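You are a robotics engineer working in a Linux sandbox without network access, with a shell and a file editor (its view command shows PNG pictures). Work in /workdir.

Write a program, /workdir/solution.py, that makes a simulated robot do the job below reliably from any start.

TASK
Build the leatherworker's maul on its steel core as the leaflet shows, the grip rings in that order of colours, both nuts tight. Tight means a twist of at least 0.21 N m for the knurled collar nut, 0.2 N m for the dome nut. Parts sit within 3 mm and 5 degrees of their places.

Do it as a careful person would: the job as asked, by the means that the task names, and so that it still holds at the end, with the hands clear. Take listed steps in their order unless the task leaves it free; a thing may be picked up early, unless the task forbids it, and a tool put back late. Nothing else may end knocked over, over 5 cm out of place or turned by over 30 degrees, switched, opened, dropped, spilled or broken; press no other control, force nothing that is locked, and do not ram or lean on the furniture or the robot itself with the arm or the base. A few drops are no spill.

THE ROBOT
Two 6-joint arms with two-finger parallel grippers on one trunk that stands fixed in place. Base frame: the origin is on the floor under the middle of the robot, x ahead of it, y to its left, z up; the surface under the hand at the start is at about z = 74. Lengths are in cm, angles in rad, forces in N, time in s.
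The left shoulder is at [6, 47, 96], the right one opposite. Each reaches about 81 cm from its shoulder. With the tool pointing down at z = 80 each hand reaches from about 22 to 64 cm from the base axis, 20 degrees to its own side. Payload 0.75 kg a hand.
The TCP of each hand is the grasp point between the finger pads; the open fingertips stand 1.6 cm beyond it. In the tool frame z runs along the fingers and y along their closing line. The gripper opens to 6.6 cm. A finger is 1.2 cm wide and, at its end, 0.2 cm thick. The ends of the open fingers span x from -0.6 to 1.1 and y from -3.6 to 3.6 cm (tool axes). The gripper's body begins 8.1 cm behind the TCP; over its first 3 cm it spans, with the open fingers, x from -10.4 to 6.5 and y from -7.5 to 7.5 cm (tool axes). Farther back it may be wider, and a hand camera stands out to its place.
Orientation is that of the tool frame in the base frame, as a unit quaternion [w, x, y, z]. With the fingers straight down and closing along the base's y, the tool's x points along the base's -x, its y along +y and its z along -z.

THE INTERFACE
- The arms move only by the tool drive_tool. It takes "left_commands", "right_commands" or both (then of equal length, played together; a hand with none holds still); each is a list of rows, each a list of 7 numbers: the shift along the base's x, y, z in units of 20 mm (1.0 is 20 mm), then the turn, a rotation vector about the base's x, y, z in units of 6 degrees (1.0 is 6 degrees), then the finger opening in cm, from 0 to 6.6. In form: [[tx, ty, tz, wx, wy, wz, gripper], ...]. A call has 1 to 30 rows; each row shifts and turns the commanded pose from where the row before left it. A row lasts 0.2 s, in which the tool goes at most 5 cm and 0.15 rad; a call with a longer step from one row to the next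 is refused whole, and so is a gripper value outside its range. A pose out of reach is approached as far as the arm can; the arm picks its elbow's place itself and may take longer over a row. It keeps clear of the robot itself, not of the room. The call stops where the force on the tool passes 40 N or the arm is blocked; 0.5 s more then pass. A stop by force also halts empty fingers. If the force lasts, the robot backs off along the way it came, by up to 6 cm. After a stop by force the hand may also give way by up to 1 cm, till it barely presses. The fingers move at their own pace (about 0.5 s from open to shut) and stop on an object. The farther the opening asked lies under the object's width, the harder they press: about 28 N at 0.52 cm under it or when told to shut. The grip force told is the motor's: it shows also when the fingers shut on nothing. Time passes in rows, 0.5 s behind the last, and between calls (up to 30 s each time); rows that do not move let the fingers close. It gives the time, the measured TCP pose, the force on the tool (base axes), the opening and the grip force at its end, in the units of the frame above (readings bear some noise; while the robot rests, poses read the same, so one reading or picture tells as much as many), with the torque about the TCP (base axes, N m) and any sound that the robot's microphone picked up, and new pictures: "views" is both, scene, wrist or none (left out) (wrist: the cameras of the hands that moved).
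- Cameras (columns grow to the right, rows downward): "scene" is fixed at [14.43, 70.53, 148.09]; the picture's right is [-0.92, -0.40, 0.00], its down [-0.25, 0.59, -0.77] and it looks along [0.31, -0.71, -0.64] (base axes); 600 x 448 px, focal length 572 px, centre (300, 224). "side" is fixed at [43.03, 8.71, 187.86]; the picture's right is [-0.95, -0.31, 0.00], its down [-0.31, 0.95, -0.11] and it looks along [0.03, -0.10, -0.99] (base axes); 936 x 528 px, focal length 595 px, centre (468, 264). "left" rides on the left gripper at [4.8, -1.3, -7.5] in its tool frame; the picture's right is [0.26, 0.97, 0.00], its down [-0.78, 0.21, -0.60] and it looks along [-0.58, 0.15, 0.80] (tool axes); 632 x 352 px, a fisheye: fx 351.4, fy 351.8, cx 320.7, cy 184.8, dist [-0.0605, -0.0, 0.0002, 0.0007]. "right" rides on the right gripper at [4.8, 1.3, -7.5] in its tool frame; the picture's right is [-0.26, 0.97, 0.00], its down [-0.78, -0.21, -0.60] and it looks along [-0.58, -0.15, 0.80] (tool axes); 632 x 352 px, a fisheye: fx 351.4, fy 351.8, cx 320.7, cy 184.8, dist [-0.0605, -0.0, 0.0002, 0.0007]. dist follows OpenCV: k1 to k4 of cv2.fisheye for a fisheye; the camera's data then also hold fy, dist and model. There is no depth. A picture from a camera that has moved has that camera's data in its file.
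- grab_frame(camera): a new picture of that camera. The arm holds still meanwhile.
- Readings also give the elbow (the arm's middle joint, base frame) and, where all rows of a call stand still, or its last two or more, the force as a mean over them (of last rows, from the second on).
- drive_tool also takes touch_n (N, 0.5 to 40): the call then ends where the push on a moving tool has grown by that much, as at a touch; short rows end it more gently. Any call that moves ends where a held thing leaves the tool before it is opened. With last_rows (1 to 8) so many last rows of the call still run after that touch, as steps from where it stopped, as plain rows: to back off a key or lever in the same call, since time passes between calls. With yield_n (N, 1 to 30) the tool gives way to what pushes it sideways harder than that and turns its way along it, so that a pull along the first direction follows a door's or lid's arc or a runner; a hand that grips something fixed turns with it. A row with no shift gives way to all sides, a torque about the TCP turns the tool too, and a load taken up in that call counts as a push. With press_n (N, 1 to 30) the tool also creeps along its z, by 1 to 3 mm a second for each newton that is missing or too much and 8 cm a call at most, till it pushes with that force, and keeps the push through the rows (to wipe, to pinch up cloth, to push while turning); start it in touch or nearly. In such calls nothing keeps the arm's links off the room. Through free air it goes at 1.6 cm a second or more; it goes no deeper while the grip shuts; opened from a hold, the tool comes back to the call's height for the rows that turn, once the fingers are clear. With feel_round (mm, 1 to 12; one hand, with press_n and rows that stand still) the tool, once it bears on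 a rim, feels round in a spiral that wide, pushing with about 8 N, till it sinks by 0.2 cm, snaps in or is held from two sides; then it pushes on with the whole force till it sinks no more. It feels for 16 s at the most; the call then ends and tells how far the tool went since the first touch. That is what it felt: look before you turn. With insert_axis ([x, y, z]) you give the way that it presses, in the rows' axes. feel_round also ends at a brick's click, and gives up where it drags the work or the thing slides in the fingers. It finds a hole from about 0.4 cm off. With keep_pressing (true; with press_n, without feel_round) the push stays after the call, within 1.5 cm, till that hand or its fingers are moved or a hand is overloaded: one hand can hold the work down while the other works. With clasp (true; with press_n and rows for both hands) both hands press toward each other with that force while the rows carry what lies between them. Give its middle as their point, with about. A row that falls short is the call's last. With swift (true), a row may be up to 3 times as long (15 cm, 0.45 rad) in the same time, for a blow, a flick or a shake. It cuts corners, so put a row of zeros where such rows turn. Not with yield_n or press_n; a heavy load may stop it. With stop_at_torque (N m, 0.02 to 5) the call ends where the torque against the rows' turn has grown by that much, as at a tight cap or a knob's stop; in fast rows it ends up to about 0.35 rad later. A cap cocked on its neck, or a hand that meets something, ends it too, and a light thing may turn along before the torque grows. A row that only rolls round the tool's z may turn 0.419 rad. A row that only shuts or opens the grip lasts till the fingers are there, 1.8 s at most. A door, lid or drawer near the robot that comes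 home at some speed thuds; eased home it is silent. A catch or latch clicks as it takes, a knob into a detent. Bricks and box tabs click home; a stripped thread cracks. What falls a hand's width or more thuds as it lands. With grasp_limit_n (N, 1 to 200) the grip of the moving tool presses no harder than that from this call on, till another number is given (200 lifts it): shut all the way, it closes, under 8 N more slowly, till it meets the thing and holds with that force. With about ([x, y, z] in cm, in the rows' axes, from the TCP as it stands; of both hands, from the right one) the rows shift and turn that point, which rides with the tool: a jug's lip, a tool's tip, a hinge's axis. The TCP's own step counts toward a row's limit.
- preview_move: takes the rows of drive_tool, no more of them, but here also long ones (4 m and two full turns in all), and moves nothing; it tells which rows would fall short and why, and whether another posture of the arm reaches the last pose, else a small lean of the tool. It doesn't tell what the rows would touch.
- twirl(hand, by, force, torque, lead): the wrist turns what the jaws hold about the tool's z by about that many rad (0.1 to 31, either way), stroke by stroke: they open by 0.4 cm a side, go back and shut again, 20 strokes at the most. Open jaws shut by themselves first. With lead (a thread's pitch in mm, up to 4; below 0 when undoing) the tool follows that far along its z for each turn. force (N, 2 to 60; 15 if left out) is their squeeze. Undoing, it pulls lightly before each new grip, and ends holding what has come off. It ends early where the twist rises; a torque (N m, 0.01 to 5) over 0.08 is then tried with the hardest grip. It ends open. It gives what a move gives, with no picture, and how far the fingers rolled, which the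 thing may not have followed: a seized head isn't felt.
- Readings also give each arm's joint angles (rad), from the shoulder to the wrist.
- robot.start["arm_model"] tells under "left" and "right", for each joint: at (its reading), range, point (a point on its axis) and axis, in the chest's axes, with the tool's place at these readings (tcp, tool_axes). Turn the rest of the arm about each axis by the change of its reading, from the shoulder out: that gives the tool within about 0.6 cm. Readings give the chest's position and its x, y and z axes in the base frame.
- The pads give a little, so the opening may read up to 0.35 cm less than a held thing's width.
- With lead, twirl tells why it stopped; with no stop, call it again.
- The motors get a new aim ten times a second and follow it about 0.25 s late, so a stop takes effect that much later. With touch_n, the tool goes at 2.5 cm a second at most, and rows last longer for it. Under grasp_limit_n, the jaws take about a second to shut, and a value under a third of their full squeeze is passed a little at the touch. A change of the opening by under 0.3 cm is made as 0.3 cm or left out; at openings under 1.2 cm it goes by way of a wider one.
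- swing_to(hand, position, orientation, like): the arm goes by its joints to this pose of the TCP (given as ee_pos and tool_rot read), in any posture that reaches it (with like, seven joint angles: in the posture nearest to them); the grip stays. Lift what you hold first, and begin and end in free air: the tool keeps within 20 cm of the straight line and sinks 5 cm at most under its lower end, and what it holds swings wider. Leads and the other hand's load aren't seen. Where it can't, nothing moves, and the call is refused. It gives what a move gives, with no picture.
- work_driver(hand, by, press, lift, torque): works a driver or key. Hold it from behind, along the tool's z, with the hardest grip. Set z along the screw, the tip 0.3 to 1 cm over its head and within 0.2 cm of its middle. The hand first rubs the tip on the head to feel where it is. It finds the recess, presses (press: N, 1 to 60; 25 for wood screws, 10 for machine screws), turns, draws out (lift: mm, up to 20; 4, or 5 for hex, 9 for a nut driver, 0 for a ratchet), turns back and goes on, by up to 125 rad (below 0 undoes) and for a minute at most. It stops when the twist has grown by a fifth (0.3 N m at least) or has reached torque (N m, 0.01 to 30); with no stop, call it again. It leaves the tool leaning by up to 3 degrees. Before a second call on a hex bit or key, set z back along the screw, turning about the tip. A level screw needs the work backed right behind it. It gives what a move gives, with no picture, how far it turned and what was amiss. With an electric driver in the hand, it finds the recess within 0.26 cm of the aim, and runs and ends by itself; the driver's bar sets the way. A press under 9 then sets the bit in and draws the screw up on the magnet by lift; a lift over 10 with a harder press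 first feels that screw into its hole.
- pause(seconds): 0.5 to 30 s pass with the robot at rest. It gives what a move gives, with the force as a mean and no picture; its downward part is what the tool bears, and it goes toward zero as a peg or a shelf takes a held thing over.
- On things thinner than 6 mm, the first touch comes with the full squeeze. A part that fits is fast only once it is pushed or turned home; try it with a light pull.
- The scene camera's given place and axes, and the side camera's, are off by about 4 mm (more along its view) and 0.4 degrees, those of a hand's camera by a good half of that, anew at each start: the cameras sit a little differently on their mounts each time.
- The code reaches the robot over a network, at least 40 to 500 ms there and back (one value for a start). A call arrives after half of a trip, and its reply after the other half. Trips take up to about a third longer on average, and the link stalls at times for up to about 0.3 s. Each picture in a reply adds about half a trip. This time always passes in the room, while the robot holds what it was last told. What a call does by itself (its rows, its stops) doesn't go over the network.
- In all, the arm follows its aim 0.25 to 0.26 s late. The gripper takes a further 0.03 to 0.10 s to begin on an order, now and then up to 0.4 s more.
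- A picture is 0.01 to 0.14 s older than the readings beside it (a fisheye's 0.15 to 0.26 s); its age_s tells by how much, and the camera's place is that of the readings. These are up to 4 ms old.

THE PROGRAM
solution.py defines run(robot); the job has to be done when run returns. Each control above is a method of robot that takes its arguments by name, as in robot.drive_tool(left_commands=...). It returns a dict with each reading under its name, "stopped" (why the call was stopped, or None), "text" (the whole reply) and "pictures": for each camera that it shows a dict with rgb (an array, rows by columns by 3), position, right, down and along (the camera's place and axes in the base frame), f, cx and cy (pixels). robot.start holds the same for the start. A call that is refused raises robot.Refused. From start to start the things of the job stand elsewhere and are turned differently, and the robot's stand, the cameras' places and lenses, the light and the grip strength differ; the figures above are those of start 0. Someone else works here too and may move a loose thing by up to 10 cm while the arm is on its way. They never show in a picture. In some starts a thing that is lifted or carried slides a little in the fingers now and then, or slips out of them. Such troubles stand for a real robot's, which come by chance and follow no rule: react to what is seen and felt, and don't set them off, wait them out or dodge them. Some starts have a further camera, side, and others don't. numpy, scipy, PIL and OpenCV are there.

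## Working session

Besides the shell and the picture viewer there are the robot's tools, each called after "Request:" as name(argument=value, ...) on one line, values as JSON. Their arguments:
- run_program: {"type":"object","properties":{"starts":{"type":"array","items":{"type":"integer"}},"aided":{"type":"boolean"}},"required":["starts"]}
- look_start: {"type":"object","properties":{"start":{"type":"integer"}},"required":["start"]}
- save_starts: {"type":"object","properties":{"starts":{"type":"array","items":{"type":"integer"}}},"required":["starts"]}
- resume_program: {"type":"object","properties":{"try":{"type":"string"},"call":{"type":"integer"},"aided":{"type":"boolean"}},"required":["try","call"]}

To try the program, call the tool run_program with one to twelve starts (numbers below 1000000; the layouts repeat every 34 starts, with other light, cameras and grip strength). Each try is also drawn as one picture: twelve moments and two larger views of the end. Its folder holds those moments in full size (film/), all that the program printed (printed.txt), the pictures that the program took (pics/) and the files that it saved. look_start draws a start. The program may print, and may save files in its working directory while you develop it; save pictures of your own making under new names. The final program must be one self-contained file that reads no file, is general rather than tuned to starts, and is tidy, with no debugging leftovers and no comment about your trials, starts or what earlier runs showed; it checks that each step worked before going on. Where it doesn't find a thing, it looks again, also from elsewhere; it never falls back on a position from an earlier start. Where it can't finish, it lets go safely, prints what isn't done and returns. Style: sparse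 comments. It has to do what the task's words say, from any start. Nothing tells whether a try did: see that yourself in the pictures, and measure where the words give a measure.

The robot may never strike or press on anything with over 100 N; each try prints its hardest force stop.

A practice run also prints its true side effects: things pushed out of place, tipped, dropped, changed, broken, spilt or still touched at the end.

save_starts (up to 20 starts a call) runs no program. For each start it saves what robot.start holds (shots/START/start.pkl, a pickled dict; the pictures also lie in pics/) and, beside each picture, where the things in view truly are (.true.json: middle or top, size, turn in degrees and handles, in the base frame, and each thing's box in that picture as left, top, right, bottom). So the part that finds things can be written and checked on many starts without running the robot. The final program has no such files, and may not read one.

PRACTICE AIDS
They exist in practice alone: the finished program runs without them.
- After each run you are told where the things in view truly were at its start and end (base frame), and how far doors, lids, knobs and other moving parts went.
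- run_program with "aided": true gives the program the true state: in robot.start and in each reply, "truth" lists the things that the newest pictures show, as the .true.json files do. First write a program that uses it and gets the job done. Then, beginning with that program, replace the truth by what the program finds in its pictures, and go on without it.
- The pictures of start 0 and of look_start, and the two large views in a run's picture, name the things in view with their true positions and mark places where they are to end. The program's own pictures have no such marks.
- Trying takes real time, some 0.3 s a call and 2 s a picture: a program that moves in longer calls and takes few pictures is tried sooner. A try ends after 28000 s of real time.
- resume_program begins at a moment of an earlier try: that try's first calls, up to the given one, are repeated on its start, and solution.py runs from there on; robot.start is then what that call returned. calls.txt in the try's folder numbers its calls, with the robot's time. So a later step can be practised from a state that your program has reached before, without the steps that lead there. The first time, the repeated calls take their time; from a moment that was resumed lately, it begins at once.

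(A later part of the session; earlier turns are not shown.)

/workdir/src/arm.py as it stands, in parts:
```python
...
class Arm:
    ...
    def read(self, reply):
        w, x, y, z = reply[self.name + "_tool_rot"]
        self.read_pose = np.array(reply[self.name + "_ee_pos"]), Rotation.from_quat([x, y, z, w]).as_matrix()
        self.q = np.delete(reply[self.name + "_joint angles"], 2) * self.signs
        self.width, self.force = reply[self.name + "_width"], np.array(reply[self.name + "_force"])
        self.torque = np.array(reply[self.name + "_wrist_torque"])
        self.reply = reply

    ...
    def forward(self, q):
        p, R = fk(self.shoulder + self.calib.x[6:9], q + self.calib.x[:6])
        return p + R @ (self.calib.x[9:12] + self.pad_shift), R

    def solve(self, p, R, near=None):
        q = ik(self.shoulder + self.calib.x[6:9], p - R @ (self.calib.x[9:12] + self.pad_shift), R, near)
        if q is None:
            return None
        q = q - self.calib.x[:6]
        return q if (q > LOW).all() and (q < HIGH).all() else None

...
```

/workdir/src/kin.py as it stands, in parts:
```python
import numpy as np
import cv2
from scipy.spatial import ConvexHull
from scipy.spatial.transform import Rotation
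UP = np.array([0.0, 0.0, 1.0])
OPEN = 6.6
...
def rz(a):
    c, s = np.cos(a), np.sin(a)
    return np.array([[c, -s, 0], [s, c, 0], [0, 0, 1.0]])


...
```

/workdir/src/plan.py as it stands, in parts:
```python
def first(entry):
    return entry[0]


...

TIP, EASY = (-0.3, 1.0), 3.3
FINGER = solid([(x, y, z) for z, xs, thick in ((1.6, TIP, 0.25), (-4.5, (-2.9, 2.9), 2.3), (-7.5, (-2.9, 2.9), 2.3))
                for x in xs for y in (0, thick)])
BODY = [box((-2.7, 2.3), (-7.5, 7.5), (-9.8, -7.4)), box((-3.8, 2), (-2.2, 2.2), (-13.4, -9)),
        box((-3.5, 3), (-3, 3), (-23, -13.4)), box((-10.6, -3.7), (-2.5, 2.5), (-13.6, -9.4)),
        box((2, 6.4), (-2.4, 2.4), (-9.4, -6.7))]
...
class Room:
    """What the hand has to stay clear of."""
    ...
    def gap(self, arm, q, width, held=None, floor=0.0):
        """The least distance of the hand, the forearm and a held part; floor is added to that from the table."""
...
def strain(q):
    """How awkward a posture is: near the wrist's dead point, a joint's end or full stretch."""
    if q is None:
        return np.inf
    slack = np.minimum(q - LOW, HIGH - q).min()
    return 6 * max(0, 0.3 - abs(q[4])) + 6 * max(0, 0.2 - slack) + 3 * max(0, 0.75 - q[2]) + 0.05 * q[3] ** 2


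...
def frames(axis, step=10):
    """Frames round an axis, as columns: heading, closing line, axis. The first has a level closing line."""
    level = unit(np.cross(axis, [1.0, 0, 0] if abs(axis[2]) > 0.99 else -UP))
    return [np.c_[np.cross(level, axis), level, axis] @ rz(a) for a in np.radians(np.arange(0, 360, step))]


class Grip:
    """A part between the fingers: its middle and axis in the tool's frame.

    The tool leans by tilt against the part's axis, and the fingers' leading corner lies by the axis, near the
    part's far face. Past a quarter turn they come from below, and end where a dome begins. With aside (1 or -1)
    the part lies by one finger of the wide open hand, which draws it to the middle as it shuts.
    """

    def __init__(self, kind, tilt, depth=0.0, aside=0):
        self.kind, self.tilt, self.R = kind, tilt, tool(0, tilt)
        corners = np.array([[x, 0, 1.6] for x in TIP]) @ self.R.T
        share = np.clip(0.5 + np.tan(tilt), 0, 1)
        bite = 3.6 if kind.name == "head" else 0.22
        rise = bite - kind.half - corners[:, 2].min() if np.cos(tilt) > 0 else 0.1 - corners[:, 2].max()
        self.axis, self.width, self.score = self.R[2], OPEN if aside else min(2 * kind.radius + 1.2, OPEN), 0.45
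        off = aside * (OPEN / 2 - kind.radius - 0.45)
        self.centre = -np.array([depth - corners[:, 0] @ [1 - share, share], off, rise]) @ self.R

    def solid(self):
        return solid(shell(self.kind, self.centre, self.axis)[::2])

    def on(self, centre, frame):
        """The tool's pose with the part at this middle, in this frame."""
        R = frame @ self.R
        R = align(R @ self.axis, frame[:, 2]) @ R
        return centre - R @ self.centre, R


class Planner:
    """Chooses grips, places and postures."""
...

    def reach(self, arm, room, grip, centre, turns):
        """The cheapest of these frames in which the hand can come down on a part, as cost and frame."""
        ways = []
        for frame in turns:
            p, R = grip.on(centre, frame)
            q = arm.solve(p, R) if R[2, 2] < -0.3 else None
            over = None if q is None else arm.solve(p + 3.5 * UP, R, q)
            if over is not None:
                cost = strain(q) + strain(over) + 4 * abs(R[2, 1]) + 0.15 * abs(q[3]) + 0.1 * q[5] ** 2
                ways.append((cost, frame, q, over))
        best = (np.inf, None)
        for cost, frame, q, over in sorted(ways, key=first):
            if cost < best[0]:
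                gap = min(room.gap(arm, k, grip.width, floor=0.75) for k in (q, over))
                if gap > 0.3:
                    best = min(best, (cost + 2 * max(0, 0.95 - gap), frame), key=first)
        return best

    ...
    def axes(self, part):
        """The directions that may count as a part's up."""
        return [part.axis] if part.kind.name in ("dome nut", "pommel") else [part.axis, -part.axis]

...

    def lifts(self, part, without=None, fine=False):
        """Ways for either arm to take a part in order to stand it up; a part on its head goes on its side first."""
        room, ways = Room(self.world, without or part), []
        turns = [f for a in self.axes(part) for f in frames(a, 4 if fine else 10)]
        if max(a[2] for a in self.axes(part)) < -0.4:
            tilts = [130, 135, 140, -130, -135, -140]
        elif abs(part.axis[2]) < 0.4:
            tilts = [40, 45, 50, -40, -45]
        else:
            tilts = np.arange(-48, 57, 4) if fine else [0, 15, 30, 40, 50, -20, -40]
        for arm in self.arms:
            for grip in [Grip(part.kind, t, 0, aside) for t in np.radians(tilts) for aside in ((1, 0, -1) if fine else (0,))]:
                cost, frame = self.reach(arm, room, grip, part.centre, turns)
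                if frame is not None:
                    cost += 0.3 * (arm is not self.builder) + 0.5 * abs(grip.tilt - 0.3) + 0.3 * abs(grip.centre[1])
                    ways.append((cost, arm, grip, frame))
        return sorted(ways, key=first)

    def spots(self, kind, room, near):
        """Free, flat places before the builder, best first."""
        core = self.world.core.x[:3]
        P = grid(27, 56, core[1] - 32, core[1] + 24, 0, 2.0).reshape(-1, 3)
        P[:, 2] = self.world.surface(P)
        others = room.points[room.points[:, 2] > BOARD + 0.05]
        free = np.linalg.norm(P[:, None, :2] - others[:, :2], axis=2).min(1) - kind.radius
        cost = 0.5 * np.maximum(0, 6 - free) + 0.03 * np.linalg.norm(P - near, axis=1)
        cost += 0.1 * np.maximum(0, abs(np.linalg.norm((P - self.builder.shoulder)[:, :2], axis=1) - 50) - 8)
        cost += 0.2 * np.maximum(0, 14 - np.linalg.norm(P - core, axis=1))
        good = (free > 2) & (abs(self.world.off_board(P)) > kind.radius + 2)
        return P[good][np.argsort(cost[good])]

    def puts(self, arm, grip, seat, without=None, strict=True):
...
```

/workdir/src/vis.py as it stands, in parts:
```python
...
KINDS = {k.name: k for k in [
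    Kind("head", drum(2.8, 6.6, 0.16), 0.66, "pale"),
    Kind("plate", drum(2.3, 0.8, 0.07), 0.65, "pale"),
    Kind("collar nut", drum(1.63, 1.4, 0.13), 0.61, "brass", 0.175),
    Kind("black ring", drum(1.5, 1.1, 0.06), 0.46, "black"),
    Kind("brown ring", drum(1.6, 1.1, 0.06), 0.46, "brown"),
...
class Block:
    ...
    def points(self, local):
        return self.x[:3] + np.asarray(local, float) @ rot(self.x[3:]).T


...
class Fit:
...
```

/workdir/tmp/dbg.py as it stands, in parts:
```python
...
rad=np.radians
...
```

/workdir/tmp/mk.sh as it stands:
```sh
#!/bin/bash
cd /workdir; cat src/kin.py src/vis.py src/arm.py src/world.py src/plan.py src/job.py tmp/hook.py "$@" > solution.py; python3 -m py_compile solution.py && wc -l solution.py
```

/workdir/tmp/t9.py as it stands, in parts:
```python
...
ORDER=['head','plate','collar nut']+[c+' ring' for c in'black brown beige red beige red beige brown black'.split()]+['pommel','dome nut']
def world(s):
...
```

```bash
cd /workdir; python3 - <<'E'
s=open('src/plan.py').read()
s=s.replace(''' With aside (1 or -1)
    the part lies by one finger of the wide open hand, which draws it to the middle as it shuts.
''',''' With aside (1 or -1)
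    the part lies next to the shut fingers instead, to be pushed off as they open.
''')
s=s.replace("off = aside * (OPEN / 2 - kind.radius - 0.45)","off = aside * (kind.radius + 1)")
a=s.index('    def lifts(');b=s.index('    def spots(')
s=s[:a]+'''    def lifts(self, part, without=None, fine=False):
        """Ways for either arm to take a part in order to stand it up; a part on its head goes on its side first."""
        room, ways = Room(self.world, without or part), []
        turns = [f for a in self.axes(part) for f in frames(a, 4 if fine else 10)]
        if max(a[2] for a in self.axes(part)) < -0.4:
            tilts = [130, 135, 140, -130, -135, -140]
        elif abs(part.axis[2]) < 0.4:
            tilts = [40, 45, 50, -40, -45]
        else:
            tilts = np.arange(-48, 57, 4) if fine else [0, 15, 30, 40, 50, -20, -40]
        for arm in self.arms:
            for tilt in np.radians(tilts):
                grip = Grip(part.kind, tilt)
                cost, frame = self.reach(arm, room, grip, part.centre, turns)
                if frame is not None:
                    ways.append((cost + 0.3 * (arm is not self.builder) + 0.5 * abs(tilt - 0.3), arm, grip, frame))
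        return sorted(ways, key=first)

    def shoves(self, part):
        """Ways to push a part that can't be taken to where it can."""
        room, ways = Room(self.world, part), []
        for arm, tilt, aside in product(self.arms, np.radians(np.arange(0, 57, 2.5)), (1, -1)):
            grip = Grip(part.kind, tilt, 0.5, aside)
            cost, frame = self.reach(arm, room, grip, part.centre, frames(UP, 3), (0, OPEN))
            if frame is not None:
                end = Fit(part.kind, part.centre - SHOVE * aside * frame[:, 1], part.axis)
                if np.linalg.norm(room.points - end.centre, axis=1).min() > part.kind.radius + 0.3:
                    ways.append((cost, arm, grip, frame, end))
        return (way for way in sorted(ways, key=first) if self.lifts(way[-1], part, True))

'''+s[b:]
s=s.replace("def reach(self, arm, room, grip, centre, turns):","def reach(self, arm, room, grip, centre, turns, widths=None):")
s=s.replace("gap = min(room.gap(arm, k, grip.width, floor=0.75) for k in (q, over))","gap = min(room.gap(arm, k, width, floor=0.75) for k in (q, over) for width in widths or [grip.width])")
s=s.replace("TIP, EASY = (-0.3, 1.0), 3.3","TIP, EASY, SHOVE = (-0.3, 1.0), 3.3, 2.9")
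open('src/plan.py','w').write(s)
s=open('src/kin.py').read()
s=s.replace("import numpy as np\nimport cv2\n","from itertools import product\n\nimport cv2\nimport numpy as np\n")
open('src/kin.py','w').write(s)
E
cat > tmp/t11.py <<'E'
exec(open('/workdir/tmp/t9.py').read().split("if __name__")[0])
for s,P,n in ((7,(58.2,-9.3),2),(9,(62.4,-9.6),8),(26,(64.5,-3.6),13)):
    W,arms=world(s);pl=Planner(W,arms)
    part=min(W.parts,key=lambda p:np.linalg.norm(p.centre[:2]-P))
    print(s,part.kind.name,part.centre,'core',W.core.x[:2],[(p.kind.name,p.centre[:2].round(1).tolist()) for p in W.parts if 0<np.linalg.norm(p.centre-part.centre)<14])
    keep=W.parts
    for others in (1,0):
      W.parts=keep if others else [part]
      seat=1;t=time.time()
      for k in ORDER[:0 if others else n]:
          W.stack.append(Fit(KINDS[k],W.core.points((seat+KINDS[k].half)*UP),UP));seat+=2*KINDS[k].half
      room=Room(W,part)
      for (c,arm,grip,frame,end),_ in zip(pl.shoves(part),range(4)):
          q=arm.solve(*grip.on(part.centre,frame));l=pl.lifts(end,part,True)[0];q2=l[1].solve(*l[2].on(end.centre,l[3]))
          print('  ',others,'%.1f'%c,arm.name,round(np.degrees(grip.tilt)),q,'gap %.2f'%room.gap(arm,q,6.6,floor=.75),end.centre,'then %.1f %.2f'%(l[0],room.gap(l[1],q2,l[2].width,floor=.75)),time.time()-t)
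E
python3 tmp/t11.py
```

```text
7 collar nut [58.2 -9.3 75.9] core [ 51.  -13.5] [('plate', [60.5, -17.9]), ('pommel', [59.9, -1.6])]
   1 0.1 right 30 [ 0.55  1.    1.01  0.2   0.63 -0.36] gap 0.95 [56.15 -7.25 75.9 ] then 1.6 0.44 3.514167547225952
   1 0.1 right 28 [ 0.55  1.03  0.92  0.2   0.74 -0.41] gap 0.97 [56.04 -7.36 75.9 ] then 1.7 0.35 4.936738967895508
   1 0.4 right 25 [ 0.55  1.07  0.84  0.16  0.82 -0.37] gap 0.92 [56.04 -7.36 75.9 ] then 1.7 0.35 6.3593621253967285
   1 0.6 right 32 [ 0.56  0.96  1.09  0.19  0.53 -0.31] gap 0.68 [56.26 -7.14 75.9 ] then 1.4 0.33 7.7635657787323
   0 3.5 right 20 [ 0.56  1.17  0.61  0.13  1.04 -0.38] gap 0.40 [55.95 -7.47 75.9 ] then 2.4 0.97 3.1262881755828857
   0 4.5 right 22 [ 0.72  1.2   0.55 -0.24  1.06  0.64] gap 0.30 [ 58.65 -12.16  75.9 ] then 2.2 0.45 4.392287492752075
9 red ring [62.4 -9.6 75.7] core [ 56.  -13.5] []
26 dome nut [64.5 -3.6 76.2] core [56.  -8.5] [('brown ring', [63.7, -13.9])]
```

```bash
cd /workdir; cat > tmp/t12.py <<'E'
exec(open('/workdir/tmp/t9.py').read().split("if __name__")[0])
def which(room,arm,q,width):
    p,R=arm.forward(q);local=(room.points-p)@R;jaw=np.c_[local[:,0],abs(local[:,1])-width/2,local[:,2]]
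    g=[((local@pl[:,:3].T+pl[:,3]).max(1)-room.radii) for _,pl in BODY]+[(jaw@FINGER[1][:,:3].T+FINGER[1][:,3]).max(1)-room.radii]
    return np.array([x.min() for x in g]),local[min(g,key=lambda x:x.min()).argmin()]
for s,P,n in ((9,(62.4,-9.6),8),(26,(64.5,-3.6),13)):
    W,arms=world(s);pl=Planner(W,arms)
    part=min(W.parts,key=lambda p:np.linalg.norm(p.centre[:2]-P))
    room=Room(W,part);arm=arms[1];best=[]
    b=np.arctan2(*(part.centre-arm.shoulder)[1::-1])
    for tilt in np.arange(-60,70,2.5):
      for aside,depth in [(a,d) for a in (-1,1) for d in (-.4,0,.5,1)]:
          grip=Grip(part.kind,rad(tilt),depth*np.sign(tilt),aside)
          for off in np.arange(-90,90,3)+180*(tilt<0):
            p,R=grip.on(part.centre,rz(b+rad(off)));q=arm.solve(p,R);o=arm.solve(p+3.5*UP,R)
            if q is not None and o is not None: best.append((round(min(room.gap(arm,k,grip.width,floor=.75) for k in (q,o)),2),tilt,off,aside,depth,round(strain(q),1),round(q[2],2),q,o))
    for b in sorted(best,key=lambda b:-b[0])[:8]: print(s,tuple(map(float,b[:-2])),*which(room,arm,b[-2],6.6),*which(room,arm,b[-1],6.6))
E
python3 tmp/t12.py
```

```text
9 (0.46, 30.0, -12.0, 1.0, 0.5, 1.4, 0.63) [0.46 1.18 0.58 2.92 0.98 0.66] [  3.16  -3.98 -10.42] [0.46 1.38 0.58 2.92 0.98 0.86] [  3.16  -3.98 -10.42]
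9 (0.45, 30.0, 9.0, -1.0, 1.0, 1.6, 0.59) [0.87 1.35 0.75 3.15 1.15 1.07] [  2.57   4.15 -12.39] [0.87 1.55 0.75 3.15 1.15 1.27] [  2.57   4.15 -12.39]
9 (0.44, 30.0, 9.0, -1.0, 0.5, 1.1, 0.67) [0.44 1.35 0.75 2.9  1.15 0.64] [  3.14   4.15 -10.41] [0.44 1.55 0.75 2.9  1.15 0.84] [  3.14   4.15 -10.41]
9 (0.43, 32.5, -12.0, 1.0, 1.0, 1.1, 0.67) [0.43 1.18 0.58 2.68 0.98 0.9 ] [  3.33  -3.98 -10.35] [0.57 1.38 0.58 2.68 0.98 1.1 ] [  3.06  -3.98 -10.77]
9 (0.4, 30.0, -15.0, 1.0, 0.5, 1.6, 0.58) [0.4  1.56 0.96 2.88 1.36 0.6 ] [  3.1   -4.36 -10.38] [0.4  1.76 0.96 2.88 1.36 0.8 ] [  3.1   -4.36 -10.38]
9 (0.4, 32.5, 9.0, -1.0, 1.0, 0.9, 0.71) [0.4  1.35 0.75 2.66 1.15 0.87] [  3.3    4.15 -10.33] [0.56 1.55 0.75 2.66 1.15 1.07] [  3.03   4.15 -10.76]
9 (0.37, 32.5, 6.0, -1.0, 1.0, 0.7, 0.74) [0.46 0.97 0.37 2.7  0.77 0.93] [ -0.14   3.77 -15.85] [0.59 1.17 0.37 2.7  0.77 1.13] [ -0.94   3.77 -17.12]
9 (0.36, 25.0, 9.0, -1.0, -0.4, 1.8, 0.55) [0.41 1.35 0.75 3.24 1.15 0.46] [  3.11   4.15 -10.23] [0.41 1.55 0.75 3.24 1.15 0.66] [  3.11   4.15 -10.23]
26 (0.25, 50.0, 3.0, -1.0, 1.0, 1.2, 0.73) [0.25 1.15 0.55 1.14 0.8  1.26] [  3.01   3.95 -10.65] [0.45 1.18 0.55 1.14 0.95 1.26] [  3.01   3.95 -10.65]
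26 (0.12, 47.5, 3.0, -1.0, 0.5, 1.2, 0.72) [0.12 1.15 0.55 1.24 0.84 1.06] [  2.84   3.95 -10.52] [0.32 1.34 0.55 1.24 0.95 1.06] [  2.84   3.95 -10.52]
26 (0.04, 42.5, 0.0, -1.0, -0.4, 1.3, 0.69) [0.04 0.64 0.04 1.51 0.44 0.79] [  2.94   3.44 -10.12] [0.24 0.84 0.04 1.51 0.44 0.79] [  0.24   3.44 -13.07]
26 (0.04, 45.0, 0.0, -1.0, 0.0, 1.1, 0.72) [0.07 0.64 0.04 1.41 0.44 0.96] [ -0.12   3.44 -13.3 ] [0.27 0.84 0.04 1.41 0.44 0.96] [ -0.12   3.44 -13.3 ]
26 (0.04, 47.5, 0.0, -1.0, 0.5, 1.1, 0.74) [0.17 0.64 0.04 1.3  0.44 1.12] [ -3.01   3.44 -15.97] [0.37 0.84 0.04 1.3  0.44 1.12] [ -1.17   3.44 -14.28]
26 (0.04, 50.0, 0.0, -1.0, 1.0, 1.1, 0.75) [0.3  0.64 0.04 1.2  0.44 1.32] [ -3.84   3.44 -16.49] [0.5  0.84 0.04 1.2  0.44 1.32] [ -0.01   3.44 -13.27]
26 (0.04, 52.5, 0.0, -1.0, 1.0, 1.4, 0.81) [0.07 0.64 0.04 0.74 0.38 1.16] [ -2.24   3.44 -14.43] [0.27 0.71 0.04 0.74 0.44 1.16] [ -0.65   3.44 -13.21]
26 (0.02, 45.0, 3.0, -1.0, 0.0, 1.2, 0.7) [0.02 1.15 0.55 1.36 0.95 0.91] [  2.66   3.95 -10.42] [0.22 1.35 0.55 1.36 0.95 0.91] [  2.66   3.95 -10.42]
```

```bash
cd /workdir; for s in 3 12; do echo == $s; awk '/^sweep/{p=1} /^fetch/{p=0} p' runs/009_start$s/log.txt | grep -v '^   \[' | grep -v '^     None' | sed -E 's/      T \[[^]]*\] //; s/\(.(core|plate|pommel|head|ring)., \[[^]]*\], [^)]*\)//g' | cut -c1-110 | paste - - - | sed -E 's/ +/ /g' | cut -c1-230; done
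```

```text
== 3
sweep 75.0 [ 75. -75.]	[, ('nut', [51.0, -13.5, 85.3], 0, -52.0)]	 foot collar nut 9.53 [-0.02 -0.11 -0.07] 0.34 [0.96]
0 foot 9.5 True w 3.12 32.5 [4. 1. 0.1] [ 0.13 -0.02 0.02] 406.8	[, ('nut', [51.0, -13.5, 85.3], 0, 158.0)]	 foot collar nut 9.42 [-0.02 -0.08 -0.01] 0.39 [0.96]
1 foot 9.42 True w 3.1 32.8 [ 1.9 -0.1 1. ] [-0.04 0.05 0.09] 419.5	[, ('nut', [51.0, -13.5, 85.2], 0, 8.0)]	 foot collar nut 9.35 [-0.03 0.05 0.04] 0.35 [0.89]
2 foot 9.37 True w 3.1 32.9 [-7.3 -3.2 2.8] [-0.11 0.03 -0.07] 433.4	[, ('nut', [51.0, -13.5, 85.1], 0, -141.0)]	 foot collar nut 9.29 [-0.05 -0.04 -0.01] 0.32 [0.95]
3 foot 9.29 False w 3.07 32.9 [-5.7 -1. 1. ] [ 0.02 -0.08 -0.13] 449.3	[, ('nut', [51.0, -13.5, 85.1], 0, 69.0)]	 foot collar nut 9.22 [-0.06 0.04 -0.01] 0.32 [0.95]
4 foot 9.22 True w 3.07 33.2 [-4.7 -2.6 2. ] [0.03 0.05 0.01] 462.7	[, ('nut', [51.0, -13.5, 85.0], 0, -81.0)]	 foot collar nut 9.14 [-0. 0.04 0. ] 0.34 [0.91]
5 foot 9.14 True w 3.1 32.8 [-7.7 -4.1 2.5] [-0.04 -0.05 -0.09] 475.6	[, ('nut', [51.0, -13.5, 84.9], 0, 130.0)]	 foot collar nut 9.07 [-0.03 0.09 0.02] 0.34 [0.88]
6 foot 9.08 True w 3.12 33.1 [ 0.3 -2. 4.4] [-0.04 0. 0.05] 490.0	[, ('nut', [51.0, -13.5, 84.8], 0, -19.0)]	 foot collar nut 9.01 [-0.07 0.1 0.02] 0.34 [0.89]
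7 foot 9.02 True w 3.1 33.2 [-2.6 -2.4 3.5] [-0.08 -0.15 -0.04] 504.4	[, ('nut', [51.0, -13.5, 84.8], 0, -170.0)]	 foot collar nut 8.94 [-0.04 0.1 -0. ] 0.34 [0.89]
8 foot 8.94 True w 3.07 32.7 [-2.4 -2.5 3.3] [ 0.04 -0.09 0. ] 520.5	[, ('nut', [51.0, -13.5, 84.7], 0, 41.0)]	 foot collar nut 8.87 [-0.02 -0.01 -0.02] 0.31 [0.95]
9 foot 8.86 False w 3.07 32.9 [2.8 1.3 0.2] [0.04 0.16 0.12] 536.4	[, ('nut', [51.0, -13.5, 84.6], 0, -109.0)]	 foot collar nut 8.78 [-0.03 -0.13 -0.08] 0.37 [0.98]
10 foot 8.75 True w 3.1 32.8 [-8. -3.1 2.3] [-0.04 -0.03 -0.14] 550.2	[, ('nut', [51.0, -13.5, 84.6], 0, 101.0)]	 foot collar nut 8.67 [-0.05 -0.09 -0.02] 0.33 [0.96]
11 foot 8.66 True w 3.1 34.1 [-5. -1.4 2.4] [ 0.11 -0.06 -0.02] 563.9	[, ('nut', [51.0, -13.5, 84.5], 0, -48.0)]	 foot collar nut 8.59 [-0.03 -0.12 -0. ] 0.36 [1.]
12 foot 8.59 True w 3.12 32.5 [-6.9 -1.4 1.5] [ 0.02 -0.03 -0.11] 578.5	[, ('nut', [51.0, -13.5, 84.4], 0, 164.0)]	 foot collar nut 8.52 [-0.05 -0.04 0. ] 0.29 [0.89]
13 foot 8.52 True w 3.12 33.1 [-3.2 -1.6 4.8] [ 0. -0.03 -0.07] 595.9	[, ('nut', [51.0, -13.5, 84.3], 0, 13.0)]	 foot collar nut 8.44 [-0.02 -0.1 0. ] 0.35 [0.93]
14 foot 8.44 True w 3.1 32.7 [-3.5 -0.6 2.3] [-0.04 -0.03 0.03] 613.4	[, ('nut', [51.0, -13.5, 84.3], 0, -83.0)]	 foot collar nut 8.4 [ 0. -0.07 0.18] 0.43 [1.]
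sweep 80.0 [ 75. -75.]	[('nut', [51.0, -13.5, 97.5], 0, 114.0), ]	 foot dome nut 21.37 [-0.01 0. -0.01] 0.31 [0.81]
0 foot 21.36 True w 2.47 33.1 [-3.9 -0.8 0.1] [ 0.04 0.05 -0.09] 1416.8	[('nut', [51.0, -13.5, 97.5], 0, -36.0), ]	 foot dome nut 21.31 [-0. 0.03 -0. ] 0.35 [0.85]
1 foot 21.31 True w 2.47 32.9 [6. 0.9 1. ] [0.05 0.04 0.05] 1430.8	[('nut', [51.0, -13.5, 97.4], 0, 174.0), ]	 foot dome nut 21.26 [-0.02 0.06 0.02] 0.33 [0.89]
2 foot 21.27 True w 2.5 33.2 [-0.6 -0.2 2.5] [0.04 0.02 0. ] 1443.4	[('nut', [51.0, -13.5, 97.4], 0, 26.0), ]	 foot dome nut 21.22 [0.01 0.08 0.02] 0.28 [0.96]
3 foot 21.23 True w 2.5 32.5 [ 0.3 -1.5 2.5] [-0.02 0.02 0.01] 1458.2	[('nut', [51.0, -13.5, 97.3], 0, -124.0), ]	 foot dome nut 21.18 [-0.03 0.05 0.01] 0.29 [0.85]
4 foot 21.18 True w 2.52 32.8 [ 2.9 -0.9 2.7] [-0.08 -0.02 0.05] 1472.2	[('nut', [51.0, -13.5, 97.3], 0, 86.0), ]	 foot dome nut 21.13 [-0.01 0.04 -0.02] 0.26 [0.88]
5 foot 21.12 True w 2.5 33.2 [-6.1 -1.7 -0.2] [-0.04 -0.02 0.03] 1486.2	[('nut', [51.0, -13.5, 97.2], 0, -64.0), ]	 foot dome nut 21.06 [-0.01 0.23 0.09] 0.23 [1.]
6 foot 21.06 True w 2.5 33.5 [-5.7 -2.1 1.1] [0.03 0.04 0.06] 1500.1	[('nut', [51.0, -13.5, 97.2], 0, 147.0), ]	 foot dome nut 21.01 [-0.07 0.15 0.05] 0.22 [0.96]
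7 foot 21.01 True w 2.47 33.4 [-5. -2.2 1.5] [0.04 0.06 0.01] 1513.7	[('nut', [51.0, -13.5, 97.1], 0, -2.0), ]	 foot dome nut 20.96 [-0.02 0.05 0.2 ] 0.18 [1.]
8 foot 20.96 True w 2.5 32.7 [-6.5 -2.1 0.7] [-0.01 0. -0.03] 1527.5	[('nut', [51.0, -13.5, 97.1], 0, -152.0), ]	 foot dome nut 20.91 [-0.01 0.02 0.2 ] 0.16 [0.94]
9 foot 20.91 True w 2.5 32.6 [-6.6 -1.7 0.5] [-0.02 -0.02 -0.04] 1541.5	[('nut', [51.0, -13.5, 97.0], 0, 60.0), ]	 foot dome nut 20.86 [-0. 0.09 -0.05] 0.17 [0.96]
10 foot 20.86 True w 2.5 32.7 [-4.9 -2.1 0.7] [0.02 0.04 0.04] 1555.2	[('nut', [51.0, -13.5, 97.0], 0, -90.0), ]	 foot dome nut 20.8 [-0. 0. -0.02] 0.22 [0.9]
11 foot 20.8 True w 2.5 33.1 [-1.9 0. 0.5] [ 0.05 -0.07 -0.11] 1570.3	[('nut', [51.0, -13.5, 96.9], 0, 119.0), ]	 foot dome nut 20.75 [-0.03 0.22 0.12] 0.17 [1.]
12 foot 20.75 True w 2.5 32.8 [-5.5 -2.9 1.1] [-0.02 0. 0.03] 1587.9	[('nut', [51.0, -13.5, 96.9], 0, -31.0), ]	 foot dome nut 20.7 [ 0. 0.05 -0.01] 0.16 [1.]
13 foot 20.7 True w 2.47 32.9 [ 0.3 -1.2 1.6] [-0.12 -0.05 0.02] 1606.6	[('nut', [51.0, -13.5, 96.8], 0, -175.0), ]	 foot dome nut 20.65 [-0.06 -0.02 -0.03] 0.19 [0.89]
14 foot 20.65 True w 2.47 33.6 [6.5 1.3 0.5] [ 0. -0.01 0.02] 1625.3	[('nut', [51.0, -13.5, 96.8], 0, 172.0), ]	 foot dome nut 20.6 [-0.01 0.02 0.05] 0.35 [1.]
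END 1645.3 Thu Dec 31 00:18:05 2026 69.55		
== 12
sweep 75.0 [ 75. -75.]	[, ('nut', [51.0, -13.5, 85.3], 0, -51.0)]	 foot collar nut 9.53 [-0.11 -0.12 -0.19] 0.32 [1.]
0 foot 9.43 False w 3.13 24.7 [1.8 1.7 0.6] [0.09 0.15 0.06] 264.1	[, ('nut', [51.0, -13.5, 85.3], 0, 159.0)]	 foot collar nut 9.36 [-0.06 0.05 0.01] 0.38 [0.89]
1 foot 9.36 True w 3.11 24.9 [-5. -2.7 1.8] [-0.02 -0.06 -0.02] 277.3	[, ('nut', [51.0, -13.5, 85.2], 0, 9.0)]	 foot collar nut 9.29 [-0.06 -0.13 0.01] 0.36 [0.93]
2 foot 9.3 True w 3.1 25.0 [-4.7 -1.7 2.6] [-0.08 -0.03 -0.06] 292.2	[, ('nut', [51.0, -13.5, 85.1], 0, -141.0)]	 foot collar nut 9.22 [-0.07 -0.04 -0.03] 0.31 [0.95]
3 foot 9.21 True w 3.1 24.3 [ 0.9 0.9 -0.4] [-0.01 -0.01 -0.11] 309.1	[, ('nut', [51.0, -13.5, 85.1], 0, 70.0)]	 foot collar nut 9.13 [-0.07 -0.1 -0.01] 0.25 [1.]
4 foot 9.13 True w 3.1 25.1 [-1.1 -1.9 5.2] [-0.02 -0.03 0.04] 323.1	[, ('nut', [51.0, -13.5, 85.0], 0, -80.0)]	 foot collar nut 9.06 [-0.09 0.04 0.02] 0.33 [0.91]
5 foot 9.07 True w 3.11 25.0 [-0.3 -1.5 4. ] [ 0.06 -0.1 0.02] 337.5	[, ('nut', [51.0, -13.5, 84.9], 0, 131.0)]	 foot collar nut 8.99 [-0.1 -0.13 0.01] 0.33 [0.95]
6 foot 9.0 True w 3.11 25.1 [-7.1 -2.3 2.6] [-0.03 -0.05 -0.02] 351.9	[, ('nut', [51.0, -13.5, 84.8], 0, -19.0)]	 foot collar nut 8.93 [-0.09 -0.12 -0.01] 0.35 [0.95]
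7 foot 8.92 True w 3.11 25.3 [-3.3 -1.9 3.6] [-0.05 -0.08 0. ] 366.3	[, ('nut', [51.0, -13.5, 84.8], 0, -170.0)]	 foot collar nut 8.85 [-0.08 -0.18 -0.06] 0.34 [1.]
8 foot 8.82 True w 3.1 25.1 [-3.5 -1.8 3.5] [ 0.03 -0.08 -0.04] 381.1	[, ('nut', [51.0, -13.5, 84.7], 0, 41.0)]	 foot collar nut 8.75 [-0.1 -0.13 0.05] 0.38 [0.95]
9 foot 8.78 True w 3.1 24.9 [-4.2 -0.8 2.6] [ 0. -0.16 -0.13] 397.2	[, ('nut', [51.0, -13.5, 84.6], 0, -109.0)]	 foot collar nut 8.7 [-0.07 -0.19 -0.08] 0.35 [1.]
10 foot 8.66 True w 3.1 24.9 [-1.9 -1.1 3.8] [-0.01 -0.09 -0.09] 411.6	[, ('nut', [51.0, -13.5, 84.5], 0, 101.0)]	 foot collar nut 8.59 [-0.08 -0.18 -0.03] 0.38 [0.98]
11 foot 8.57 True w 3.11 24.7 [ 0.3 -1.9 3.2] [-0.09 -0.04 0.05] 426.4	[, ('nut', [51.0, -13.5, 84.5], 0, -48.0)]	 foot collar nut 8.5 [-0.08 -0.15 -0.04] 0.33 [0.98]
12 foot 8.48 True w 3.11 24.7 [ 0.6 -1.2 1.7] [-0.01 -0.15 -0.03] 444.4	[, ('nut', [51.0, -13.5, 84.4], 0, 164.0)]	 foot collar nut 8.41 [-0.05 -0.15 0.03] 0.32 [0.98]
13 foot 8.42 True w 3.11 25.2 [-8.5 -4. 2.8] [-0.05 -0.03 -0.1 ] 461.6	[, ('nut', [51.0, -13.5, 84.3], 0, 14.0)]	 foot collar nut 8.35 [-0.06 -0.17 -0.02] 0.35 [0.98]
14 foot 8.34 True w 3.1 24.8 [-5.6 -3.1 3.1] [-0.09 -0.02 0.01] 478.9	[, ('nut', [51.0, -13.5, 84.3], 0, -58.0)]	 foot collar nut 8.4 [ 0.04 -0.05 0.1 ] 0.48 [1.]
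sweep 80.0 [ 75. -75.]	[('nut', [51.0, -13.5, 97.5], 0, 99.0), ]	 foot dome nut 21.35 [-0.02 -0.04 -0.01] 0.31 [0.79]
0 foot 21.35 True w 2.5 24.9 [ 0. -0.8 2.7] [-0.03 -0.04 0.03] 1170.1	[('nut', [51.0, -13.5, 97.5], 0, -49.0), ]	 foot dome nut 21.3 [-0.04 -0.03 -0.02] 0.33 [0.8]
1 foot 21.29 True w 2.52 25.0 [-8.5 -2.5 1. ] [-0.04 0.03 -0.07] 1183.5	[('nut', [51.0, -13.5, 97.4], 0, 161.0), ]	 foot dome nut 21.24 [-0.03 -0.03 -0.01] 0.31 [0.8]
2 foot 21.23 True w 2.5 25.0 [-7. -2. 0.9] [-0.05 -0.09 -0.08] 1196.8	[('nut', [51.0, -13.5, 97.4], 0, 11.0), ]	 foot dome nut 21.18 [-0.05 -0.04 -0.01] 0.35 [0.85]
3 foot 21.17 True w 2.5 25.1 [-8.3 -1.9 0. ] [-0.02 -0.05 -0.12] 1210.0	[('nut', [51.0, -13.5, 97.3], 0, -139.0), ]	 foot dome nut 21.12 [-0.03 -0.02 -0.04] 0.25 [0.93]
4 foot 21.12 True w 2.48 24.6 [-5.2 -1.5 0.2] [-0.02 -0.09 -0.15] 1225.5	[('nut', [51.0, -13.5, 97.3], 0, 72.0), ]	 foot dome nut 21.07 [-0.05 -0.01 0.02] 0.29 [0.8]
5 foot 21.08 True w 2.48 25.4 [-7.5 -2.9 1.8] [-0.09 -0.02 -0.09] 1240.1	[('nut', [51.0, -13.5, 97.2], 0, -78.0), ]	 foot dome nut 21.03 [-0.05 0.07 0.02] 0.29 [0.88]
6 foot 21.04 True w 2.5 24.6 [-3.8 -2.9 -0.1] [-0.03 -0.04 -0.11] 1254.4	[('nut', [51.0, -13.5, 97.2], 0, 133.0), ]	 foot dome nut 20.99 [-0.05 -0.02 -0.01] 0.28 [0.84]
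7 foot 20.98 True w 2.5 24.9 [ 0.7 0.2 -0.2] [ 0.08 -0.01 -0.07] 1269.9	[('nut', [51.0, -13.5, 97.1], 0, -16.0), ]	 foot dome nut 20.93 [-0.02 0.04 0.17] 0.17 [0.93]
8 foot 20.93 True w 2.52 25.0 [-6.7 -2. 1.7] [-0.08 -0.06 -0.1 ] 1283.2	[('nut', [51.0, -13.5, 97.1], 0, -166.0), ]	 foot dome nut 20.88 [-0.04 0.01 -0. ] 0.23 [0.84]
9 foot 20.88 True w 2.5 25.3 [-7.8 -2.8 0.5] [-0.06 0.02 -0.09] 1296.5	[('nut', [51.0, -13.5, 97.0], 0, 43.0), ]	 foot dome nut 20.83 [-0.03 -0.03 -0.03] 0.17 [0.86]
10 foot 20.83 True w 2.48 25.0 [-1.3 -2.2 2.4] [-0.02 -0.02 0.02] 1310.7	[('nut', [51.0, -13.5, 97.0], 0, -105.0), ]	 foot dome nut 20.77 [-0.03 -0.05 -0.03] 0.23 [0.88]
11 foot 20.77 True w 2.48 24.4 [-7.7 -2.5 1.5] [ 0.07 0.02 -0.16] 1327.7	[('nut', [51.0, -13.5, 96.9], 0, 106.0), ]	 foot dome nut 20.72 [-0.03 0.04 0.02] 0.19 [0.93]
12 foot 20.72 True w 2.5 25.2 [-4. -2.3 2.1] [-0.11 0.1 0.15] 1345.8	[('nut', [51.0, -13.5, 96.9], 0, -43.0), ]	 foot dome nut 20.67 [-0.04 -0. -0.01] 0.17 [0.9]
13 foot 20.67 True w 2.5 25.3 [-0.8 -1.2 3.2] [-0.01 -0.09 0. ] 1365.1	[('nut', [51.0, -13.5, 96.8], 0, 179.0), ]	 foot dome nut 20.62 [-0.03 -0.04 -0.02] 0.18 [0.9]
14 foot 20.62 True w 2.5 25.3 [-7.9 -3. 0.5] [-0.02 -0.06 -0.11] 1382.2	[('nut', [51.0, -13.5, 96.8], 0, 172.0), ]	 foot dome nut 20.57 [-0.03 -0.03 0.04] 0.21 [0.9]
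15 foot 20.57 False w 2.5 25.2 [-1.4 -0.2 2. ] [-0.12 -0.05 -0.1 ] 1402.7	[('nut', [51.0, -13.5, 96.8], 0, 167.0), ]	 foot dome nut 20.6 [-0.01 0.04 -0. ] 0.35 [1.]
END 1423.1 Thu Dec 31 00:16:33 2026 43.23		
```

```bash
cd /workdir; grep -h '^ down' runs/009_*/log.txt runs/008*/log.txt runs/007*/log.txt | grep -v None | grep -v '^ down \[' | cut -c1-200; echo; grep -h '^ down \[' runs/009_*/log.txt | awk '{gsub(/[][]/," ");print $2,$3,$4,$5,$6,$7}' | paste - - - - - - | column -t | head -20; echo; grep -h '^ over' runs/009_*/log.txt | cut -d')' -f1 | sort | uniq -c; grep -h '^ in ' runs/009_*/log.txt | awk '{gsub(/[][]/," ");printf "%s,%s,%s,f%s  ", $2,$3,$4,$7}'; echo; grep -h -A3 MISHAP runs/009_*/log.txt | grep -i 'Mishap:' ; grep -h 'Mishap:\|Trouble:\|Error' runs/009_*/log.txt | sort | uniq -c
```

```text
      9  over False (0, 0
      3  over False (0.14, 0
     32  over True (0, 0
-0.14,-0.03,-1.24,f-2.1  -0.1,0.14,-0.81,f-2.7  -0.03,-0.16,-0.89,f-2.  -0.08,0.09,-0.83,f0.5  -0.1,-0.27,-1.06,f-1.4  0.29,0.15,-0.85,f1.4  -0.08,0.07,-1.03,f-0.3  0.01,0.06,-0.81,f-0.4  0.16,-0.22,-0.82,f0.6  0.01,0.07,-0.92,f0.8  -0.01,0.06,-0.96,f0.  -0.19,0.08,-0.97,f0.2  -0.28,-0.12,-1.05,f-0.3  -0.07,0.05,-0.9,f0.2  0.25,0.04,-0.72,f1.8  0.32,0.03,-0.26,f8.  0.25,0.04,-0.24,f7.6  -0.01,-0.15,-0.74,f0.8  -0.13,-0.15,-0.77,f-0.1  0.17,0.13,-1.02,f-0.6  -0.19,0.04,-0.71,f-1.2  -0.17,0.05,-0.75,f-1.  -0.04,-0.08,-0.7,f-1.6  -0.13,0.02,-0.79,f0.1  0.02,0.02,-0.85,f0.7  0.2,-0.02,-0.79,f-0.6  0.22,0.06,-0.87,f0.6  0.04,0.11,-0.96,f0.4  0.04,0.1,-0.96,f0.7  0.03,0.13,-0.99,f0.5  -0.04,0.06,-0.99,f-1.2  0.04,0.03,-0.92,f0.1  -0.03,-0.06,-0.81,f-0.7  0.2,0.01,-0.03,f9.4  -0.02,0.11,-1.1,f-0.1  0.37,0.01,-0.22,f7.3  0.32,0.05,-0.21,f7.7  0.16,0.05,-0.3,f10.4  -0.05,-0.,-0.89,f-1.7  -0.,-0.01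,-0.74,f-0.4  -0.13,0.23,-0.82,f-0.2  0.03,0.03,-0.75,f-1.9  -0.32,0.01,-0.82,f-1.4  -0.26,0.18,-0.64,f-1.2  
      1 <run_path>.Mishap: a place is out of the right arm's reach
      8 <run_path>.Mishap: no plate is found
      1 <run_path>.Mishap: the collar nut isn't where it was
      1 <run_path>.Mishap: the fingers don't get round the head
      1 <run_path>.Mishap: the head has slipped out
      1 <run_path>.Mishap: the plate has slipped out
      2 <run_path>.Mishap: the plate isn't seen in its place
      2 <run_path>.Mishap: the plate isn't where it was
      1 <run_path>.Mishap: the right arm was stopped: stopped in row 6 (right hand): the held thing left the tool; the commanded pose is now the measured one
      1 <run_path>.Trouble: no hand can get at the plate
      2 <run_path>.Trouble: the left hand's fingertips aren't found in its pictures
      1 ValueError: setting an array element with a sequence. The requested array has an inhomogeneous shape after 1 dimensions. The detected shape was (16,) + inhomogeneous part.
      1 ValueError: setting an array element with a sequence. The requested array has an inhomogeneous shape after 1 dimensions. The detected shape was (18,) + inhomogeneous part.bash: column: command not found
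```

```bash
cd /workdir; cat tmp/ds.py tmp/u2.py; awk '/^fetch dome/{p=1} /^sweep/{p=0} p' runs/009_start12/log.txt | grep -v '^   \[' | cut -c1-170 | tail -45
```

```text
exec(open('/workdir/tmp/dbg.py').read())
import re
def log(*a): pass
MOUNT={'left':(np.array([4.8,-1.3,-7.5]),np.array([[.26,.97,0],[-.78,.21,-.6],[-.58,.15,.8]]).T),'right':(np.array([4.8,1.3,-7.5]),np.array([[-.26,.97,0],[-.78,-.21,-.6],[-.58,-.15,.8]]).T)}
def build(run):
    W,arms=survey(run+'/survey.pkl');W.calibrate(arms.values());W.find_core()
    L=open(run+'/log.txt').read().split('\n')
    pads=[l for l in L if l.startswith('core')][0];pads=[np.array(eval(x)) for x in re.findall(r'array\((\[.*?\])\)',pads)]
    st=pickle.load(open(run+'/survey.pkl','rb'))['start'];M={}
    for n,s in zip(('left','right'),pads):
        a=arms[n];a.pad_shift=s;a.read(st);c=Cam(st['pictures'][n]);p,R=a.read_pose;M[n]=((c.c-p)@R,R.T@c.R)
    pics=sorted(glob.glob(run+'/pics/*_left.png')+glob.glob(run+'/pics/*_right.png'))
    small=np.array([cv2.resize(cv2.imread(f),(32,18),interpolation=cv2.INTER_AREA) for f in pics],float)
    out=[];kind=tilt=T=None
    for i,l in enumerate(L):
        if l.startswith('fetch'): kind=re.match(r'fetch ([a-z ]+) \[',l)[1]
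        if l.startswith(' at'): tilt=float(re.search(r'\] (-?[\d.]+) \[',l)[1])
        if l.startswith('      T '): T=l
        m=re.match(r'   \[(\d+)\]',l)
        if m and kind:
            f=glob.glob(run+'/d%03d_*.jpg'%int(m[1]))[0];tag=f[:-4].split('_')[-1]
            if tag in('tip',): continue
            k=abs(small-cv2.resize(cv2.imread(f),(32,18),interpolation=cv2.INTER_AREA)).mean((1,2,3)).argmin()
            n=pics[k][:-4].split('_')[-1];pic=loadpic(pics[k]);c=Cam(pic);R=c.R@M[n][1].T;p=c.c-R@M[n][0]
            a=arms[n];q=ik(a.shoulder,p,R)
            if q is None: continue
            tr=eval(T[T.index('[('):]) if T and '[(' in T else []
            out.append(dict(run=run,n=int(m[1]),tag=tag,kind=kind,tilt=tilt,pic=pics[k],arm=n,q=q,pose=(p,R),line=L[i+1] if tag in('held','seat') else L[i-1],truth=tr))
    return dict(items=out,calib={n:(a.calib.x,a.pad_shift,a.white) for n,a in arms.items()},core=W.core.x,board=W.board.x,start={k:v for k,v in st.items() if k!='pictures'})
def items(tag=None,kind=None):
    for d in pickle.load(open('/workdir/tmp/ds.pkl','rb')):
        arms={n:Arm(Fake(d['start']),n) for n in('left','right')}
        for n,a in arms.items(): a.calib.x,a.pad_shift,a.white=d['calib'][n]
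        for it in d['items']:
            if tag in(None,it['tag']) and kind in(None,it['kind']):
                a=arms[it['arm']];a.q=it['q'];a.read_pose=it['pose']
                yield it,a,View(loadpic(it['pic']),a),d
def crop(view,fits,c,size=110,s=2,text=''):
    im=cv2.resize(view.rgb[:,:,::-1],None,fx=s,fy=s,interpolation=cv2.INTER_CUBIC)
    for f in fits: dots(im,view.cam.project(outline(view.cam,f.kind,f.centre,f.axis)[0]),(0,255,0),s,14)
    u=(view.cam.project(c)*s).astype(int)+size*s;im=cv2.copyMakeBorder(im,*[size*s]*4,0)
    u=np.clip(u,size*s,np.array(im.shape[1::-1])-size*s)
    im=im[u[1]-int(size*s*.75):u[1]+int(size*s*.75),u[0]-size*s:u[0]+size*s].copy();cv2.putText(im,text,(3,13),0,.45,(0,255,255),1);return im
if __name__=='__main__':
    D=[build(r) for r in sorted(glob.glob('runs/009_start*')) if os.path.exists(r+'/survey.pkl')]
    pickle.dump(D,open('/workdir/tmp/ds.pkl','wb'));print([len(d['items']) for d in D])
exec(open('/workdir/tmp/ds.py').read().split("if __name__")[0])
ims=[]
for it,a,v,d in items('seat',sys.argv[1]):
    k=KINDS[it['kind']];foot=float(re.search(r'nut ([\d.]+)',it['line'])[1]);core=Block(d['core'],[1]*6);c=core.points((foot+k.half)*UP)
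    f=fit_part([v],k,c,UP,np.diag([8,8,.3]),.002,(9,7,5,3,2,1.5))
    ims.append(crop(v,[f],c,int(sys.argv[3]),3,'%s %d %.2f %.2f'%(it['run'][-7:],it['n'],foot,f.score)))
print(len(ims));mont(ims[::int(sys.argv[2])][:12],3,1)
      T [ 47.86 -30.5   83.58] [('nut', [48.5, -30.0, 76.2], 0, 176.0), ('nut', [51.0, -13.5, 84.3], 0, -56.0)]
identify dome nut right [ 48.29 -29.87  76.25] [-0.14 -0.12  0.98] [0.49 0.53] [(array([-0., -0.,  1.]), np.float64(0.42)), (array([-0. , -1. ,  0.1]), np.float64(0.25)),
fetch dome nut [ 48.29 -29.87  76.25] [-0.14 -0.12  0.98] right True 1.58 1081.5
 at None [-0.06 -0.01  0.02] [-3.   0.   2.4] 35.0 [ 0.22  0.52  2.21 -0.77 -0.46  0.4 ]
 width 2.5 [-0.06  0.05  0.04] 25.0
      T [ 48.11 -30.04  80.83] [('nut', [48.6, -30.0, 79.8], 1, 176.0), ('head', [51.1, -13.5, 79.5], 0, -39.0)]
 held [ 0.19 -0.05 -0.07] [-0.92  6.44  0.64] 0.56 [0.75] 2.5 1
      T [ 50.38 -13.25 101.17] [('nut', [50.7, -13.5, 100.1], 3, 132.0), ('pommel', [50.9, -13.5, 95.3], 0, 151.0)]
 held [-0.07 -0.02  0.07] [ 1.11  1.97 -1.03] 0.61 [0.73] 2.5 1
      T [ 50.7  -13.53 100.01] [('nut', [51.0, -13.5, 98.8], 2, 173.0), ('pommel', [50.9, -13.5, 95.3], 0, 151.0)]
 held [-0.04  0.03 -0.1 ] [ 0.05  0.07 -0.05] 0.57 [0.7] 2.5 1
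 tip [0 0] [ 50.94 -13.39  96.8 ] [0. 0. 0.]
 over True (0, 0) 0.0 [ 0.62  0.25  1.64  0.08  0.48 -0.05]
  sink [-0.02 -0.02  0.53] [ 3.92 -0.44 -2.1 ]
  sink [ 0.05 -0.06  0.56] [0.84 0.12 0.8 ]
  sink [-0.01 -0.07  0.39] [ 0.96 -0.22  1.  ]
  sink [-0.04 -0.06 -0.21] [-2.48 -0.14 -0.8 ]
  sink [-0.02 -0.05 -0.29] [-1.14  0.48  0.6 ]
  sink [ 0.01 -0.03 -0.3 ] [-1.36  1.02  2.5 ]
  sink [ 0.01 -0.01 -0.31] [-4.36  0.52  3.5 ]
  sink [ 0.03 -0.01 -0.32] [-3.34  0.38  5.3 ]
  sink [ 0.08 -0.02 -0.32] [-5.94  1.58  6.8 ]
      T [ 50.78 -13.47  98.66] [('nut', [51.1, -13.4, 97.6], 0, 173.0), ('pommel', [51.1, -13.5, 95.4], 0, 150.0)]
 held [0.12 0.02 0.05] [-0.87 -3.04  0.79] 0.36 [0.75] 2.5 6
 in [ 0.32  0.03 -0.26] [-5.1 -3.5  8. ]
      T [ 50.61 -13.57  99.85] [('nut', [51.0, -13.5, 98.7], 2, 173.0), ('pommel', [51.0, -13.6, 95.3], 0, 150.0)]
 held [-0.06  0.02  0.04] [-0.24  0.13  0.2 ] 0.53 [0.71] 2.5 1
 tip [0 0] [ 50.94 -13.39  96.8 ] [0. 0. 0.]
 over False (0.14, 0) 0.0 [ 0.63  0.27  1.59  0.02  0.56 -0.01]
  sink [-0.    0.07  0.54] [-1.56  0.42 -1.9 ]
  sink [0.01 0.08 0.53] [-1.22 -0.46  0.3 ]
  sink [-0.04  0.11  0.31] [-4.22 -0.46 -2.  ]
  sink [0.04 0.13 0.17] [-1.4 -0.7  0.3]
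  sink [-0.03  0.13 -0.18] [-4.58 -0.44 -1.  ]
  sink [ 0.02  0.1  -0.21] [-5.26 -1.18  0.7 ]
  sink [ 0.07  0.1  -0.21] [-2.76 -0.68  4.1 ]
  sink [ 0.08  0.14 -0.19] [-4.52  0.14  2.9 ]
  sink [ 0.12  0.12 -0.2 ] [-5.  -0.   6.9]
      T [ 50.83 -13.32  98.69] [('nut', [51.1, -13.3, 97.6], 0, 173.0), ('pommel', [51.2, -13.4, 95.4], 0, 153.0)]
 held [-0.06 -0.03 -0.03] [ 1.32 -1.82 -1.09] 0.35 [0.75] 2.5 6
 in [ 0.25  0.04 -0.24] [-3.8 -4.   7.6]
 start 10 None [-0.11 -0.03  0.03] [-3.3 -3.9 -2.7] [ 0.26 -0.06  0.07]
 start 10 None [-0.02 -0.05  0.02] [-4.1 -8.  -1.2] [ 0.2  -0.07  0.15]
      T [ 46.98 -10.53  99.66] [('nut', [51.0, -13.5, 97.5], 0, 99.0), ('pommel', [51.1, -13.5, 95.3], 0, 152.0)]
 foot dome nut 21.5 [ 0.04 -0.03 -0.15] 0.48 [1.]
```

Request:
save_starts(starts=[900001,900002,900003,777777,123456,54321,4242,999,345,100])

```text
shots/900001: start.pkl, pics/000_scene.true.json, pics/000_right.true.json, pics/000_left.true.json, pics/000_side.true.json
shots/900002: start.pkl, pics/000_scene.true.json, pics/000_right.true.json, pics/000_left.true.json, pics/000_side.true.json
shots/900003: start.pkl, pics/000_scene.true.json, pics/000_right.true.json, pics/000_left.true.json, pics/000_side.true.json
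shots/777777: start.pkl, pics/000_scene.true.json, pics/000_right.true.json, pics/000_left.true.json, pics/000_side.true.json
shots/123456: start.pkl, pics/000_scene.true.json, pics/000_right.true.json, pics/000_left.true.json, pics/000_side.true.json
shots/54321: start.pkl, pics/000_scene.true.json, pics/000_right.true.json, pics/000_left.true.json, pics/000_side.true.json
shots/4242: start.pkl, pics/000_scene.true.json, pics/000_right.true.json, pics/000_left.true.json, pics/000_side.true.json
shots/999: start.pkl, pics/000_scene.true.json, pics/000_right.true.json, pics/000_left.true.json, pics/000_side.true.json
shots/345: start.pkl, pics/000_scene.true.json, pics/000_right.true.json, pics/000_left.true.json, pics/000_side.true.json
shots/100: start.pkl, pics/000_scene.true.json, pics/000_right.true.json, pics/000_left.true.json, pics/000_side.true.json
```

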